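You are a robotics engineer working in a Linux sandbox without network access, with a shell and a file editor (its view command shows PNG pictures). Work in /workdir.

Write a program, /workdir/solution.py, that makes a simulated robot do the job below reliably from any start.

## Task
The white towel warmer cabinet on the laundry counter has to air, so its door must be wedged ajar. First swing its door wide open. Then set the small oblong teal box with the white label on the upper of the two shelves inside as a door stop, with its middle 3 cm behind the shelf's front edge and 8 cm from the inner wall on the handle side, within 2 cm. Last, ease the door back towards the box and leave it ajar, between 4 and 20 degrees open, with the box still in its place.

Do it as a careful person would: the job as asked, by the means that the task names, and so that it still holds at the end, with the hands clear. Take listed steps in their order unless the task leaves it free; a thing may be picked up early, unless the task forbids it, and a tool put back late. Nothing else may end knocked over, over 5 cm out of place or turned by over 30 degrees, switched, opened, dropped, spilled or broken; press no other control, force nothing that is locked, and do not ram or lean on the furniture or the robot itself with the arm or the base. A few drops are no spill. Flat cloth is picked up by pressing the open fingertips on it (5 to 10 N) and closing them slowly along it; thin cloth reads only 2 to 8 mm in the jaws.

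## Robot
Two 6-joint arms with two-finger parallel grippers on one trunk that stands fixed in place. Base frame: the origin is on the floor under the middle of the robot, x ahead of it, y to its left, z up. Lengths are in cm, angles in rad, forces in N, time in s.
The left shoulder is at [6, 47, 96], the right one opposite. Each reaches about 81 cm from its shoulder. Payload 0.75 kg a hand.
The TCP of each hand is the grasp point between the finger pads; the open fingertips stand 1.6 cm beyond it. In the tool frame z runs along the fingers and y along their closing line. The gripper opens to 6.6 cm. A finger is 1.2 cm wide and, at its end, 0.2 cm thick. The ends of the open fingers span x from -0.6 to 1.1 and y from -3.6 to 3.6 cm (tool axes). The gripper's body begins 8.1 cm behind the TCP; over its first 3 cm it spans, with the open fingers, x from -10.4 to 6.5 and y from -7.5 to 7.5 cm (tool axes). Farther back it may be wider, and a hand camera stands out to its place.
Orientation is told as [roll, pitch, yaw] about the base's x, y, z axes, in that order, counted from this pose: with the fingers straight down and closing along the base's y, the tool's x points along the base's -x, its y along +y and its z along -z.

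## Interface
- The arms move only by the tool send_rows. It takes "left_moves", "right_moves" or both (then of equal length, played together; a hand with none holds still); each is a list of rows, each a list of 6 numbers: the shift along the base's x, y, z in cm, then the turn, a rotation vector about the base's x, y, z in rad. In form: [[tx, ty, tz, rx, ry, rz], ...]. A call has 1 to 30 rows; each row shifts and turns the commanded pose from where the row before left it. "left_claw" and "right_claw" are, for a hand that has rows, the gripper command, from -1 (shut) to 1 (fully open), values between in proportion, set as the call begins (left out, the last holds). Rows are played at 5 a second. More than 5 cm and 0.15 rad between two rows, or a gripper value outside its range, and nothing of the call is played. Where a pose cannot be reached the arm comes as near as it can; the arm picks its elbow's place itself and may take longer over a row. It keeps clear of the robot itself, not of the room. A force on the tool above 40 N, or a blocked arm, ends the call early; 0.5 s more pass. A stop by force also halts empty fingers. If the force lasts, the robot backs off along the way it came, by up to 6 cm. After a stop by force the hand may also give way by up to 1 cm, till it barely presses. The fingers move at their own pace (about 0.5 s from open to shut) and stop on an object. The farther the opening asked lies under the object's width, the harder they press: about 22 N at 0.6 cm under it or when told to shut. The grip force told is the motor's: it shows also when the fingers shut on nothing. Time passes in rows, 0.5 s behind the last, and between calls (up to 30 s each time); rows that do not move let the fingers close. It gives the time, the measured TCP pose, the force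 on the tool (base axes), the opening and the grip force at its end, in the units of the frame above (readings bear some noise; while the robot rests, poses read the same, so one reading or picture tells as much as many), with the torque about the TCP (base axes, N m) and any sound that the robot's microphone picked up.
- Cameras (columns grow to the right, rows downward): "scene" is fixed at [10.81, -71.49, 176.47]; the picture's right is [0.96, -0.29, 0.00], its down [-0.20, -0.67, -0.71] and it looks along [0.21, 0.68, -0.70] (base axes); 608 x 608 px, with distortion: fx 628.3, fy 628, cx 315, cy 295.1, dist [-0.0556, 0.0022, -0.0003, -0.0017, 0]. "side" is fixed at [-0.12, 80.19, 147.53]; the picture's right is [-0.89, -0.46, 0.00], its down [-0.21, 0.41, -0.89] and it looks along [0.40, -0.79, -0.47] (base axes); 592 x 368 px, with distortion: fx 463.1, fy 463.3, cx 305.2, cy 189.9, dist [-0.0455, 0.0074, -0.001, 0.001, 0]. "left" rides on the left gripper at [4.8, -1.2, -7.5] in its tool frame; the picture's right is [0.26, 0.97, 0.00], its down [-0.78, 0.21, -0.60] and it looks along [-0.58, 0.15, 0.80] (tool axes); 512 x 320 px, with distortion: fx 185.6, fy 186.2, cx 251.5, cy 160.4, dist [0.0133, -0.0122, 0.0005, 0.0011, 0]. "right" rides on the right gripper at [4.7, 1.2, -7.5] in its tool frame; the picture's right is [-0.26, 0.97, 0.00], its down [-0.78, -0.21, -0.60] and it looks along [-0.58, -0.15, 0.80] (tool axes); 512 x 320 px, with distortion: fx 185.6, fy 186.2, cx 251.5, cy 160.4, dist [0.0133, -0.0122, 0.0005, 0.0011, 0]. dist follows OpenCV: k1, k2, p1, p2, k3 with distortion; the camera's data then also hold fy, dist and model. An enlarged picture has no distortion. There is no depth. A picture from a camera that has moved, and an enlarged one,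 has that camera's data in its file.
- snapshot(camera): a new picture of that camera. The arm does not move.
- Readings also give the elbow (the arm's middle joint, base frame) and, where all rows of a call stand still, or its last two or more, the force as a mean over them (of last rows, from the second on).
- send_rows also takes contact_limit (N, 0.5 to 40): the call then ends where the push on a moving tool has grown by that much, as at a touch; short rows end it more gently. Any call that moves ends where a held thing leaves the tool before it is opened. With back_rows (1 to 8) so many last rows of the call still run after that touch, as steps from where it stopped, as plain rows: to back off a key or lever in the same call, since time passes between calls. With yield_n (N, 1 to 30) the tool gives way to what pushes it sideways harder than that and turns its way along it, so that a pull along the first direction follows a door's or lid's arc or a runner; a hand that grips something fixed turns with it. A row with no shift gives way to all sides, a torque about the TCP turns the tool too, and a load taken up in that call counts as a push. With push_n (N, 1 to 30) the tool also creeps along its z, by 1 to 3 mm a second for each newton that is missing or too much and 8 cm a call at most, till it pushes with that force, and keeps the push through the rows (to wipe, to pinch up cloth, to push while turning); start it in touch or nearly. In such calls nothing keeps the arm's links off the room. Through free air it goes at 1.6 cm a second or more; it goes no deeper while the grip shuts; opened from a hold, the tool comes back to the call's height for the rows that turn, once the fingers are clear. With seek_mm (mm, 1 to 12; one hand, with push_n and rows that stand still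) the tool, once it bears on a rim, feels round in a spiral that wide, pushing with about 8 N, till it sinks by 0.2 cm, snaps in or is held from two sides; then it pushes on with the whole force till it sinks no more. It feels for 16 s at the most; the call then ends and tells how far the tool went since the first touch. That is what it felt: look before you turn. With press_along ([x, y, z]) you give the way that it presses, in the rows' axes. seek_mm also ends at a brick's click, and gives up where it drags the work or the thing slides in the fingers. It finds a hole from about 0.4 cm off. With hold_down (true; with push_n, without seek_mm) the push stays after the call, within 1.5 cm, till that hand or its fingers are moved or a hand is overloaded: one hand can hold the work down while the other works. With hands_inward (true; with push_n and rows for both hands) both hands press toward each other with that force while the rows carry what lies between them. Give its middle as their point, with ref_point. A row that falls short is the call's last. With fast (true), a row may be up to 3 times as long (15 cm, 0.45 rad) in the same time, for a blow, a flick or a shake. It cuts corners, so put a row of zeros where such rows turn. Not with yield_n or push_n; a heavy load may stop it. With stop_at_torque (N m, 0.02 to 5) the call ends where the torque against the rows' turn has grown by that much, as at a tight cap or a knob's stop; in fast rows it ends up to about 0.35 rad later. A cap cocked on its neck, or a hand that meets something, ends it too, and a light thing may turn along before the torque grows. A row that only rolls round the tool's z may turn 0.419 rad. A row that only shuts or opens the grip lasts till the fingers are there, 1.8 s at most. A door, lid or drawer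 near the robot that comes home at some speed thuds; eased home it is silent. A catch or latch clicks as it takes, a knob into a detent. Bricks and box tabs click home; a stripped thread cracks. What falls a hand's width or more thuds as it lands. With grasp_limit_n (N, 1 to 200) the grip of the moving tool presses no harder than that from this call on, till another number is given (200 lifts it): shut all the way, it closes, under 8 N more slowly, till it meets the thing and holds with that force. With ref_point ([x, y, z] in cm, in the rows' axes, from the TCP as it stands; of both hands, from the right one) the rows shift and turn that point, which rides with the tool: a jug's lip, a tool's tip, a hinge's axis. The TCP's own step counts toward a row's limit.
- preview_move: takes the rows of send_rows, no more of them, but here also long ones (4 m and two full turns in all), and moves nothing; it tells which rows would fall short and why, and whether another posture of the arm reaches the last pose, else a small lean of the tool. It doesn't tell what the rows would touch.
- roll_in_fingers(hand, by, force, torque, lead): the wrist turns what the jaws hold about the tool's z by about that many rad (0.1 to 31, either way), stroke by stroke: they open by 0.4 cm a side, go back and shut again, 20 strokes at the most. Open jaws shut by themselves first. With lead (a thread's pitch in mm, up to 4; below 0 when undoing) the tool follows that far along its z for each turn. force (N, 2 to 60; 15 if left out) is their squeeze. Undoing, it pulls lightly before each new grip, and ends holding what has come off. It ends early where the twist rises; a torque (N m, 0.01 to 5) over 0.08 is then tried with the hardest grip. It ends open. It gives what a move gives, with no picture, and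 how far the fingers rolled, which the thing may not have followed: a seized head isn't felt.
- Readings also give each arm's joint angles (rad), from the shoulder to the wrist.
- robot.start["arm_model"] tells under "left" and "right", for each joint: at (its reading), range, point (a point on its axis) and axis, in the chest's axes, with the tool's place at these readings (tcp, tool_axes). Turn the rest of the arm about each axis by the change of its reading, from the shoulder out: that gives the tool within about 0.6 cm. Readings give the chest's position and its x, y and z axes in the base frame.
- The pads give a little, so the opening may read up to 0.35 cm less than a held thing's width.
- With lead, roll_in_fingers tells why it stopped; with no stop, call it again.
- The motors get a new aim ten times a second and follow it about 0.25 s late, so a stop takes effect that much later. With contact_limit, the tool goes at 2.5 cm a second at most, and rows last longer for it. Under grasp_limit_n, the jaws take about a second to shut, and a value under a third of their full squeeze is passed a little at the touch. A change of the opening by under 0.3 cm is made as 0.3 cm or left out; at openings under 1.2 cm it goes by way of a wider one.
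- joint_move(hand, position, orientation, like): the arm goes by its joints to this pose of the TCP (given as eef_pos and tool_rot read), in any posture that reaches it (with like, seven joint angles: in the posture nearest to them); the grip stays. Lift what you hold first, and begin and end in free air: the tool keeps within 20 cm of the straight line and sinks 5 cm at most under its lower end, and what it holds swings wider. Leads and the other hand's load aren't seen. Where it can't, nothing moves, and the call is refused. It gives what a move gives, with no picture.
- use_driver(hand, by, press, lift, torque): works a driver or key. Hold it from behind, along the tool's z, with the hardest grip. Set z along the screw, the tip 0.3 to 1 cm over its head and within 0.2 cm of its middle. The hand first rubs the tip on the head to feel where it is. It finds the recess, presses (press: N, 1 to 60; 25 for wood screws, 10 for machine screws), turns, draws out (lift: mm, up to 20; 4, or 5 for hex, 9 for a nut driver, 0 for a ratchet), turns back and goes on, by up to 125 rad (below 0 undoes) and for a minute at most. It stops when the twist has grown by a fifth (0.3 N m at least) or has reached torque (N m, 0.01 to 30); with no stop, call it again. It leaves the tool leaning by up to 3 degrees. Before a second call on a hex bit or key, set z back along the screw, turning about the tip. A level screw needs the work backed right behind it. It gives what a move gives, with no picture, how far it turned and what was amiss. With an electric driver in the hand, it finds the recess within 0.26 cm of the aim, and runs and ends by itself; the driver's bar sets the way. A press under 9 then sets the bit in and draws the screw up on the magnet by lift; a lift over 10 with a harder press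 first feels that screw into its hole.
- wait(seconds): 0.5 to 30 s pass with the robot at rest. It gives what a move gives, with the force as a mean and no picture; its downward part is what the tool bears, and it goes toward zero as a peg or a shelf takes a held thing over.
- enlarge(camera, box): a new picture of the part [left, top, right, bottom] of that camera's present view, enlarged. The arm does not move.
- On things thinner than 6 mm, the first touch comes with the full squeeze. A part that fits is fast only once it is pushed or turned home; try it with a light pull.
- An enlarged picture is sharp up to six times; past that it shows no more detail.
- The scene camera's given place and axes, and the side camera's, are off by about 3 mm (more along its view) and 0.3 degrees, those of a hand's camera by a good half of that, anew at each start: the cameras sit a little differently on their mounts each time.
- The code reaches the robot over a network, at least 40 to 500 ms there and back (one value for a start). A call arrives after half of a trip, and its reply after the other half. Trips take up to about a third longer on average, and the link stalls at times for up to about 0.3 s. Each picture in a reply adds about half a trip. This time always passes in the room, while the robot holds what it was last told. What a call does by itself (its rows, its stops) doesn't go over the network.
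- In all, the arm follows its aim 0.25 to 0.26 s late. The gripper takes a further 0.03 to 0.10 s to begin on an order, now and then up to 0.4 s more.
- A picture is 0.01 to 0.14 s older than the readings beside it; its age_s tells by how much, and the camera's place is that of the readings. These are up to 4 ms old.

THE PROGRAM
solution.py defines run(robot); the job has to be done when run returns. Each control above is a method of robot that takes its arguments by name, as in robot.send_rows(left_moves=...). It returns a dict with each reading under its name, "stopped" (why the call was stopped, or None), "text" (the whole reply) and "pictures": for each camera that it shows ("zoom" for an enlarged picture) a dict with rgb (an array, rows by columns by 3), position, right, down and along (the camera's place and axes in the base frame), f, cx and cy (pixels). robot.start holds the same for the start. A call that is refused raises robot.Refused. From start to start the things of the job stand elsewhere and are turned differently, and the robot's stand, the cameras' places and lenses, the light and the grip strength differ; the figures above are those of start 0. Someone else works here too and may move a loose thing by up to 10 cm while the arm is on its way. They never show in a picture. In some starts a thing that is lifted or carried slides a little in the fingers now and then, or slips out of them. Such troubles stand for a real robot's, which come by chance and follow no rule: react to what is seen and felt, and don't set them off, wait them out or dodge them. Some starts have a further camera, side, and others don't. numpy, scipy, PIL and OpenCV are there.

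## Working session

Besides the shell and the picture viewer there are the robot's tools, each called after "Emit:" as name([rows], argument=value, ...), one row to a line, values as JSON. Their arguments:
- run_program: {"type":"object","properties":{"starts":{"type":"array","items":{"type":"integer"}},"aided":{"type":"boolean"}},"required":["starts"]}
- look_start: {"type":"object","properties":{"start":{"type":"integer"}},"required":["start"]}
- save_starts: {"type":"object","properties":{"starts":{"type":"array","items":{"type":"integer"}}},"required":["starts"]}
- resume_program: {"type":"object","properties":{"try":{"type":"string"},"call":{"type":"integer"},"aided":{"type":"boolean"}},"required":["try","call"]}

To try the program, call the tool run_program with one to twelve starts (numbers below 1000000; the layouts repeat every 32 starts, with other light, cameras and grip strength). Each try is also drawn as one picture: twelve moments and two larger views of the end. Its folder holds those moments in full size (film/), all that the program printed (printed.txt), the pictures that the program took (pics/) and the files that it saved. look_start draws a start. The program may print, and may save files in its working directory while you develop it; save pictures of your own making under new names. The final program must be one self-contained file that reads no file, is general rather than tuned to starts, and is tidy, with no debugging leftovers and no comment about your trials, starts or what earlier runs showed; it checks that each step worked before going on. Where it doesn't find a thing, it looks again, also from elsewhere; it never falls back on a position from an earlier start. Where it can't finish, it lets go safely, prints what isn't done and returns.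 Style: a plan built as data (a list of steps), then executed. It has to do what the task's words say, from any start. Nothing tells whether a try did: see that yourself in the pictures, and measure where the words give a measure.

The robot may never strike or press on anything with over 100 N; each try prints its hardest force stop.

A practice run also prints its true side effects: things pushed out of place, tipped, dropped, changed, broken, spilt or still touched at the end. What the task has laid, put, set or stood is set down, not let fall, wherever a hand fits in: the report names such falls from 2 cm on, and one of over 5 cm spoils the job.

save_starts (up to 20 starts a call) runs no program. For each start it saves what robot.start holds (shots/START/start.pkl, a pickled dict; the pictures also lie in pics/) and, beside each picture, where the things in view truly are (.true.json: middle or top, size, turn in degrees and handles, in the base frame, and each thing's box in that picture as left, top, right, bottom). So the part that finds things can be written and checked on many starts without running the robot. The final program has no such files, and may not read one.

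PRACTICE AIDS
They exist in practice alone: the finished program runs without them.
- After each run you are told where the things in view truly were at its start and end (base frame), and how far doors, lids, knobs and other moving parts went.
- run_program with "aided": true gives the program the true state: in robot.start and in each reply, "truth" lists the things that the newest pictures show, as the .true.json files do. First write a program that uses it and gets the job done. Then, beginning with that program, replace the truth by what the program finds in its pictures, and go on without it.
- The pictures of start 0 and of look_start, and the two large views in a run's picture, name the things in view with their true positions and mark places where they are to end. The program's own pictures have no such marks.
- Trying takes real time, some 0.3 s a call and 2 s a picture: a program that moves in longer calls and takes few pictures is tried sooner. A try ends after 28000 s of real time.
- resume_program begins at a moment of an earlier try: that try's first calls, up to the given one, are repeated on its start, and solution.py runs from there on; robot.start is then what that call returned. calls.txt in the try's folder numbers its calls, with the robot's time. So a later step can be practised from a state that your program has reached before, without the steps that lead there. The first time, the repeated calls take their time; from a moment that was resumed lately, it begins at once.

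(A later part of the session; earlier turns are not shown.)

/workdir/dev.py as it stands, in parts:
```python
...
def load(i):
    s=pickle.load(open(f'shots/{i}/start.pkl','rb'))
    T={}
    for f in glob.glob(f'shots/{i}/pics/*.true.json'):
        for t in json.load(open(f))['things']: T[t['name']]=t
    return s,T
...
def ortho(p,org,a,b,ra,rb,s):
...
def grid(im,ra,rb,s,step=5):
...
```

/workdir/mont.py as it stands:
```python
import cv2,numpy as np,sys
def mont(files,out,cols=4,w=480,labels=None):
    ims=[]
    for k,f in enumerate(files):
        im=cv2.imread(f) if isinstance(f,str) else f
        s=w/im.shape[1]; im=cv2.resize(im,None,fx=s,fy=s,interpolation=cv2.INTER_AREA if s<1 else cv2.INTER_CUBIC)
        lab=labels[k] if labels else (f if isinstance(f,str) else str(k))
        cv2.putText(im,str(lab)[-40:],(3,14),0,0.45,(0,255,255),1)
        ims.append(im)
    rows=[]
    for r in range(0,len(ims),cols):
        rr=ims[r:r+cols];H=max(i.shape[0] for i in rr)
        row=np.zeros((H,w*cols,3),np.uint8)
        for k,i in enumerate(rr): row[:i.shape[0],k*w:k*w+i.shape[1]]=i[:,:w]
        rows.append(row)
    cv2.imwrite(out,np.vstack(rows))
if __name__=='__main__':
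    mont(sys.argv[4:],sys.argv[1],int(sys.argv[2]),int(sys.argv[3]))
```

View /workdir/v/a.png

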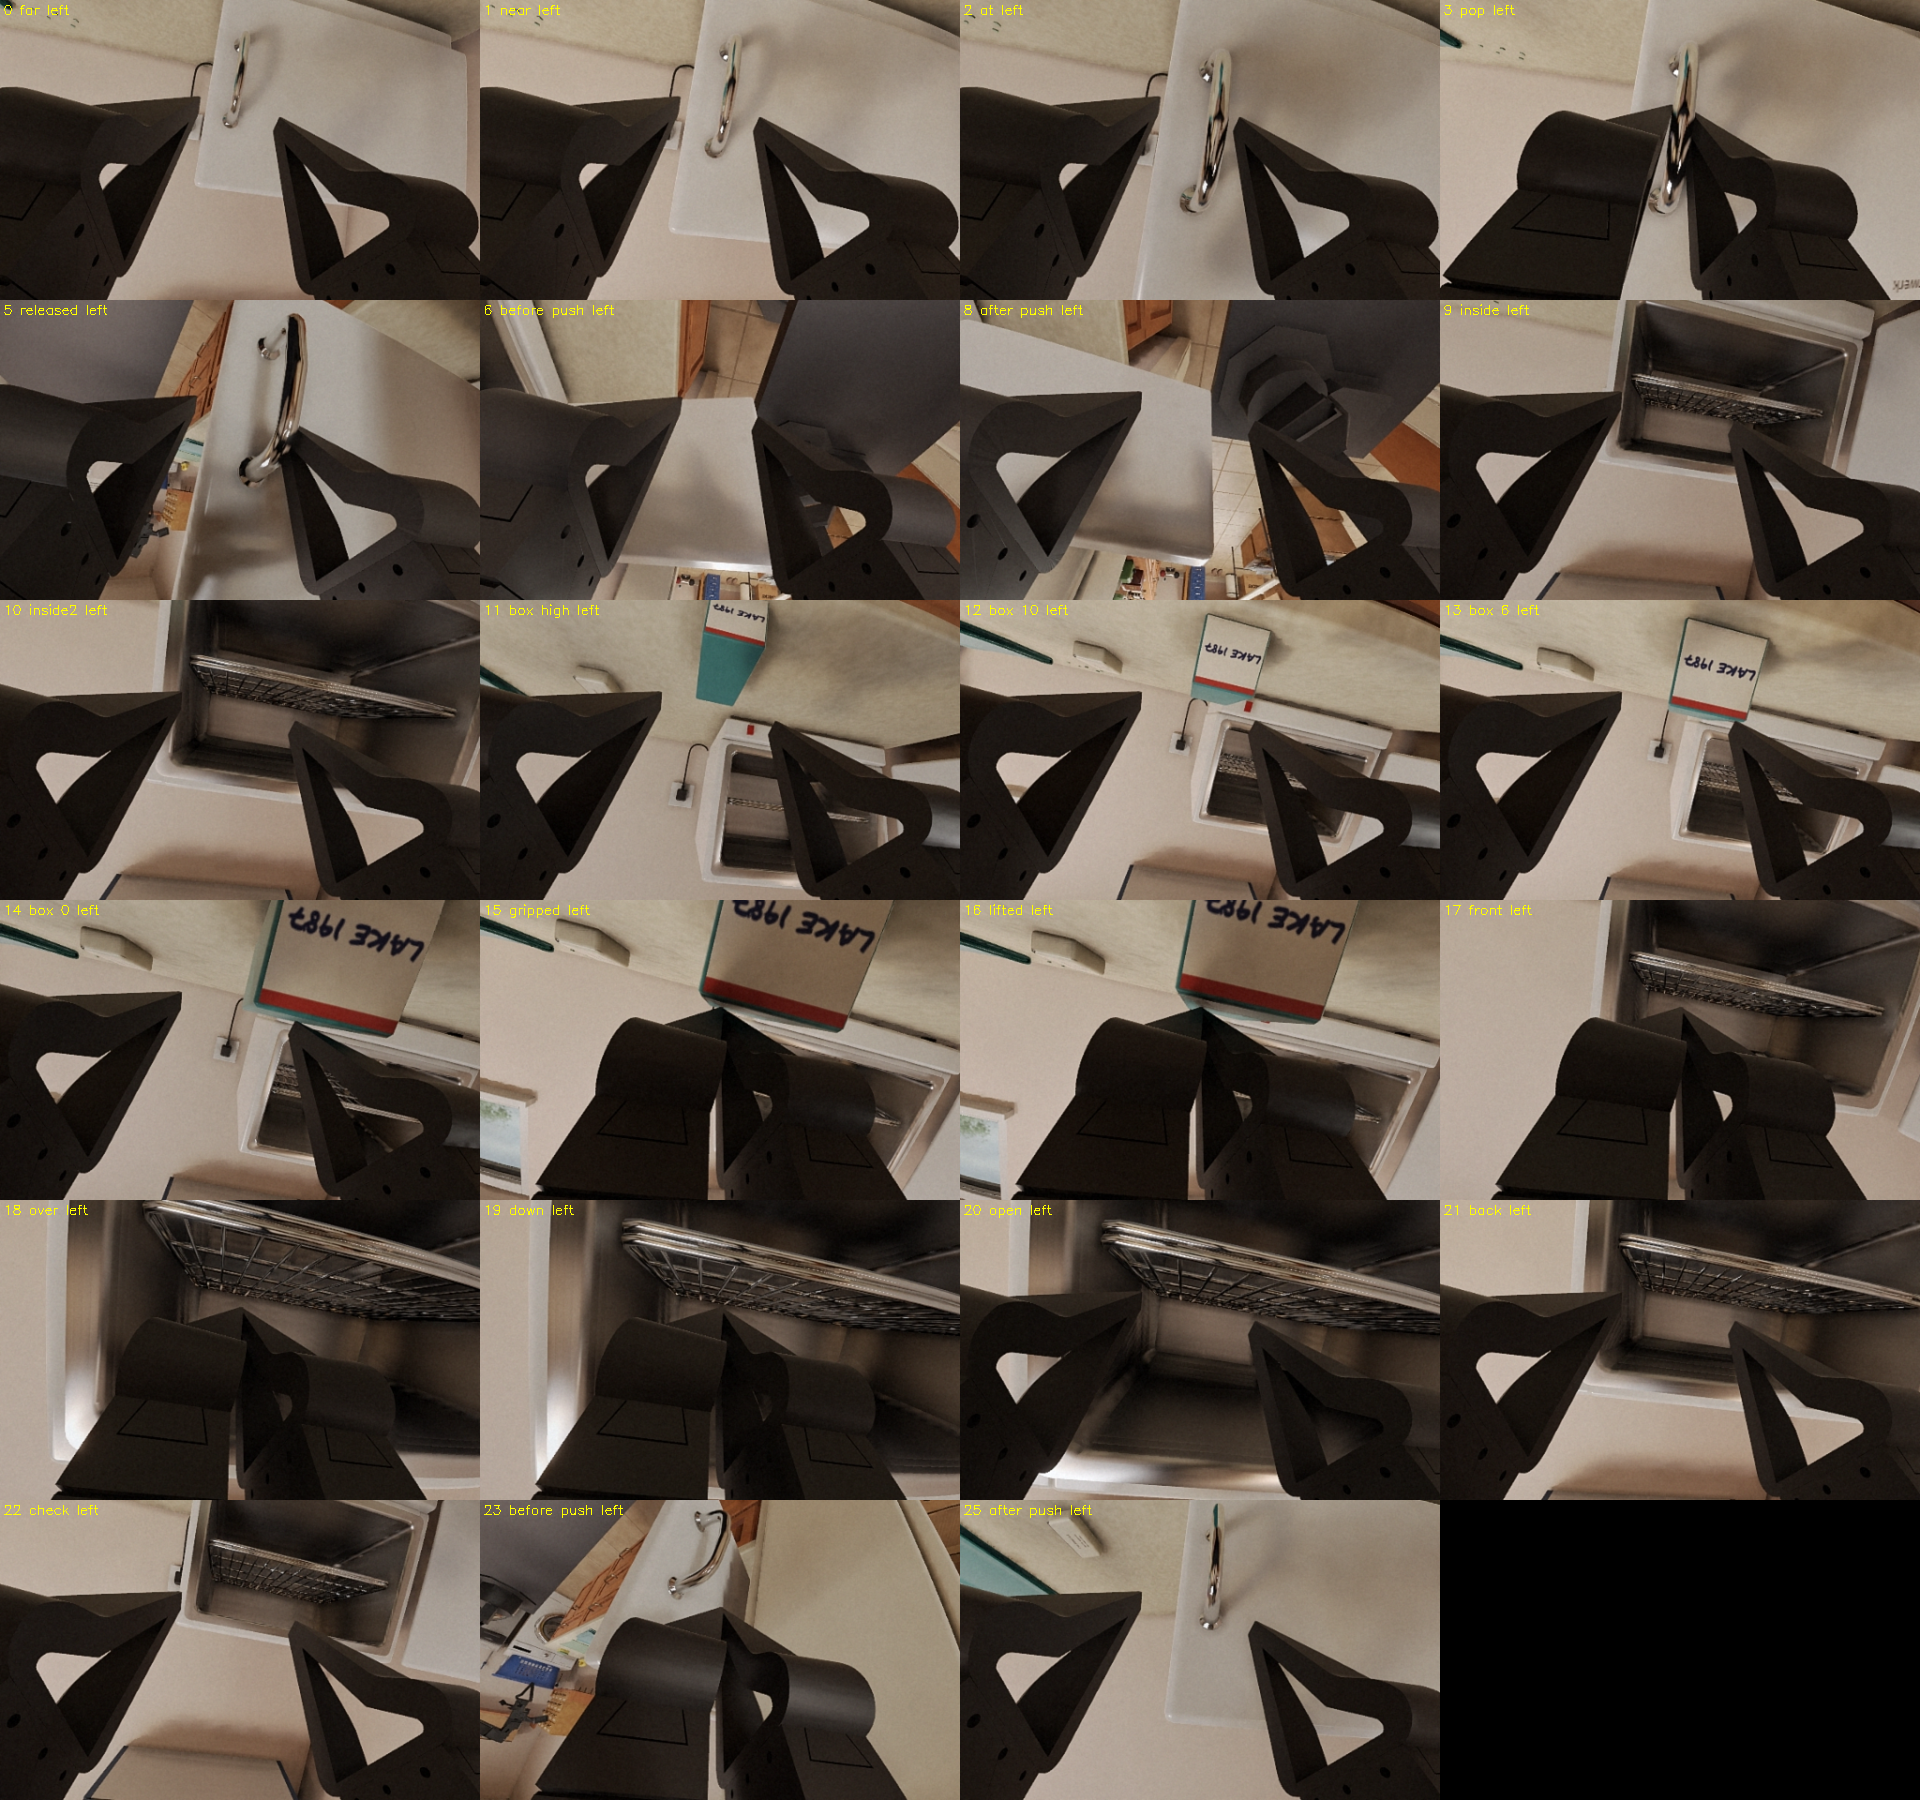

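View /workdir/v/b.png

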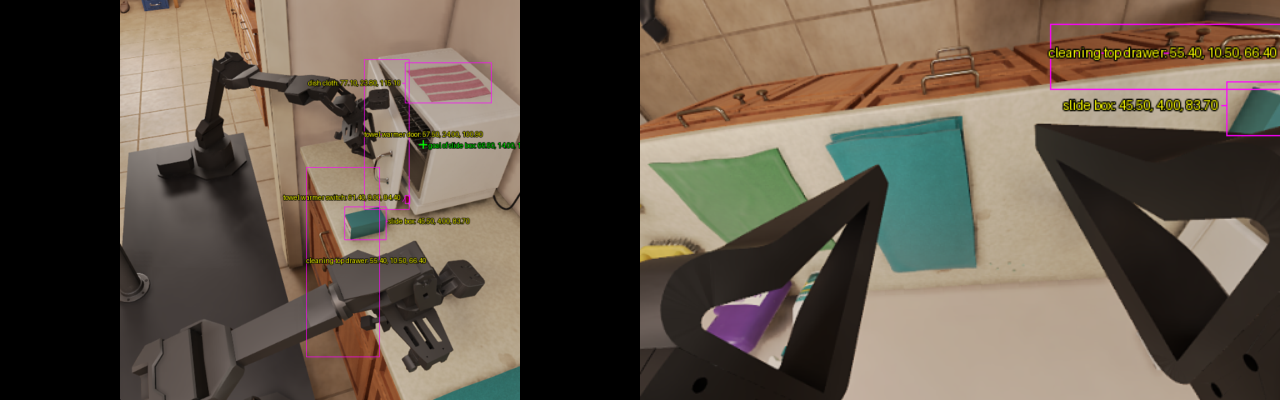

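```bash
cd /workdir && cat > o6.py <<'E'
from dev import *
from mont import mont
im=cv2.imread('runs/005_start0/film.png')[725:765,400:530];a=cv2.resize(im,None,fx=7,fy=7,interpolation=cv2.INTER_CUBIC)
L=pickle.load(open('runs/005_start26/log.pkl','rb'))
ims=[a]
piv=np.array([59.9,19.8,0])
for e in L:
    if e['tag']=='box high':
        p=e['pics']['scene'];ims.append(grid(ortho(p,piv+[3,0,0],[0,1,0],[0,0,1],(5,-47),(120,80),17),(5,-47),(120,80),17))
    if e['tag']=='inside':
        ims.append(e['pics']['right']['rgb'][::-1,::-1,::-1].copy())
        ims.append(e['pics']['side']['rgb'][:,:,::-1].copy())
mont(ims,'v/a.png',2,884)
E
python3 o6.py
```

```text
(no output)
```

View /workdir/v/a.png

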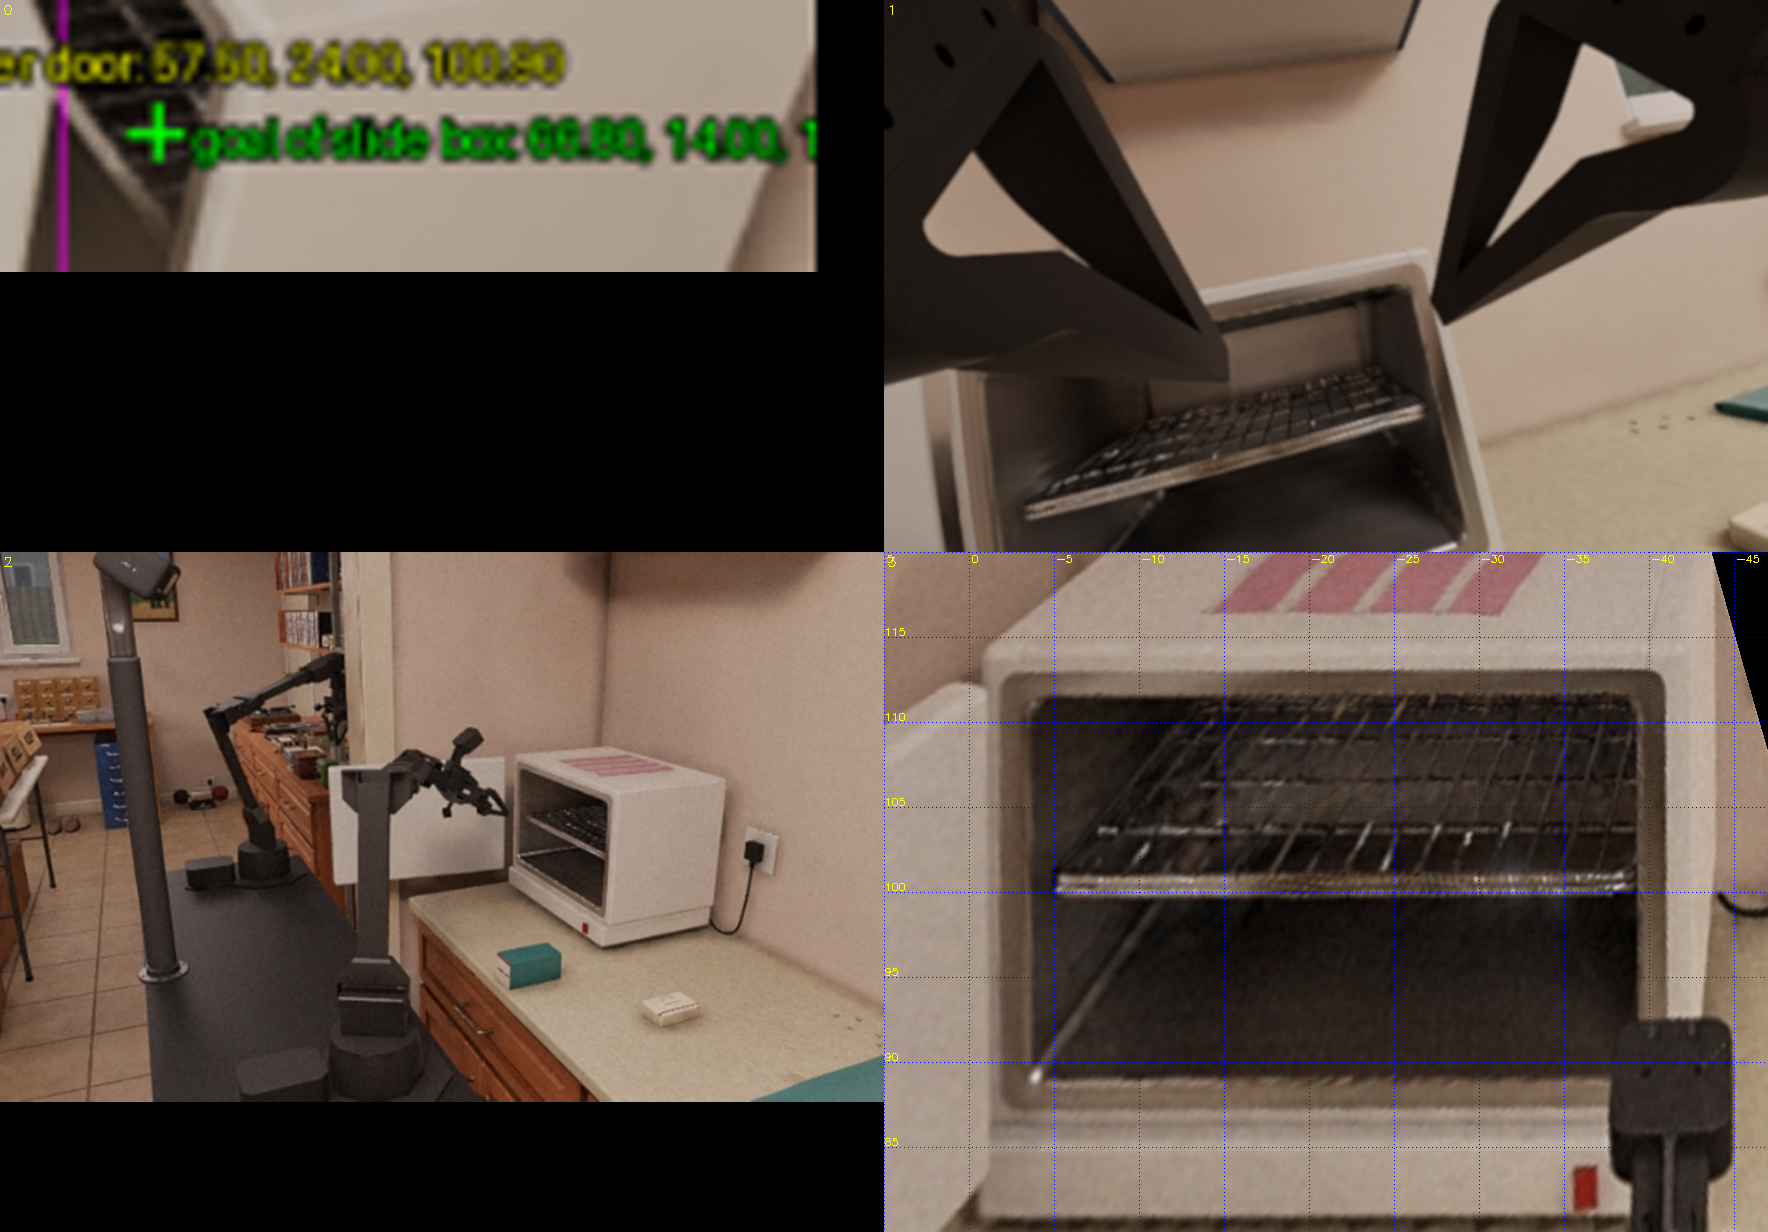

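```bash
cd /workdir && cat > o7.py <<'E'
from dev import *
from mont import mont
def edges(rgb):
    g=np.log(cv2.GaussianBlur(rgb.astype(np.float32),(0,0),1.1)+25)
    ch=np.dstack([g.mean(2),2*(g[...,0]-g[...,1]),1.5*(g[...,1]-g[...,2])])
    gx=cv2.Sobel(ch,cv2.CV_32F,1,0)/8;gy=cv2.Sobel(ch,cv2.CV_32F,0,1)/8
    xx,yy,xy=(gx*gx).sum(2),(gy*gy).sum(2),(gx*gy).sum(2)
    m=np.sqrt(np.hypot(xx-yy,2*xy));a=.5*np.arctan2(2*xy,xx-yy)
    Y,X=np.indices(m.shape).astype(np.float32);c,s=np.cos(a),np.sin(a)
    pk=(m>=cv2.remap(m,X+c,Y+s,1))&(m>=cv2.remap(m,X-c,Y-s,1))
    n=np.percentile(m,30);print(n)
    return pk*np.clip((m-1.5*n)/(0.012),0,1)
ims=[]
for i in (2,8,12,21,25,29):
    s,T=load(i);ims.append(edges(s['pictures']['scene']['rgb']))
L=pickle.load(open('runs/005_start0/log.pkl','rb'))
L2=pickle.load(open('runs/005_start26/log.pkl','rb'))
for l,k,c in((L,0,'left'),(L,1,'left'),(L,9,'left'),(L2,0,'right'),(L2,9,'right'),(L,12,'left')): ims.append(edges(l[k]['pics'][c]['rgb']))
mont([np.repeat((255*i).astype(np.uint8)[...,None],3,2) for i in ims],'v/a.png',3,608)
E
python3 o7.py | xargs
```

```text
0.006949137 0.0036298763 0.0036170345 0.006102893 0.004741183 0.0037864728 0.006001954 0.0056449096 0.008469745 0.003424346 0.0044281506 0.0070125517
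```

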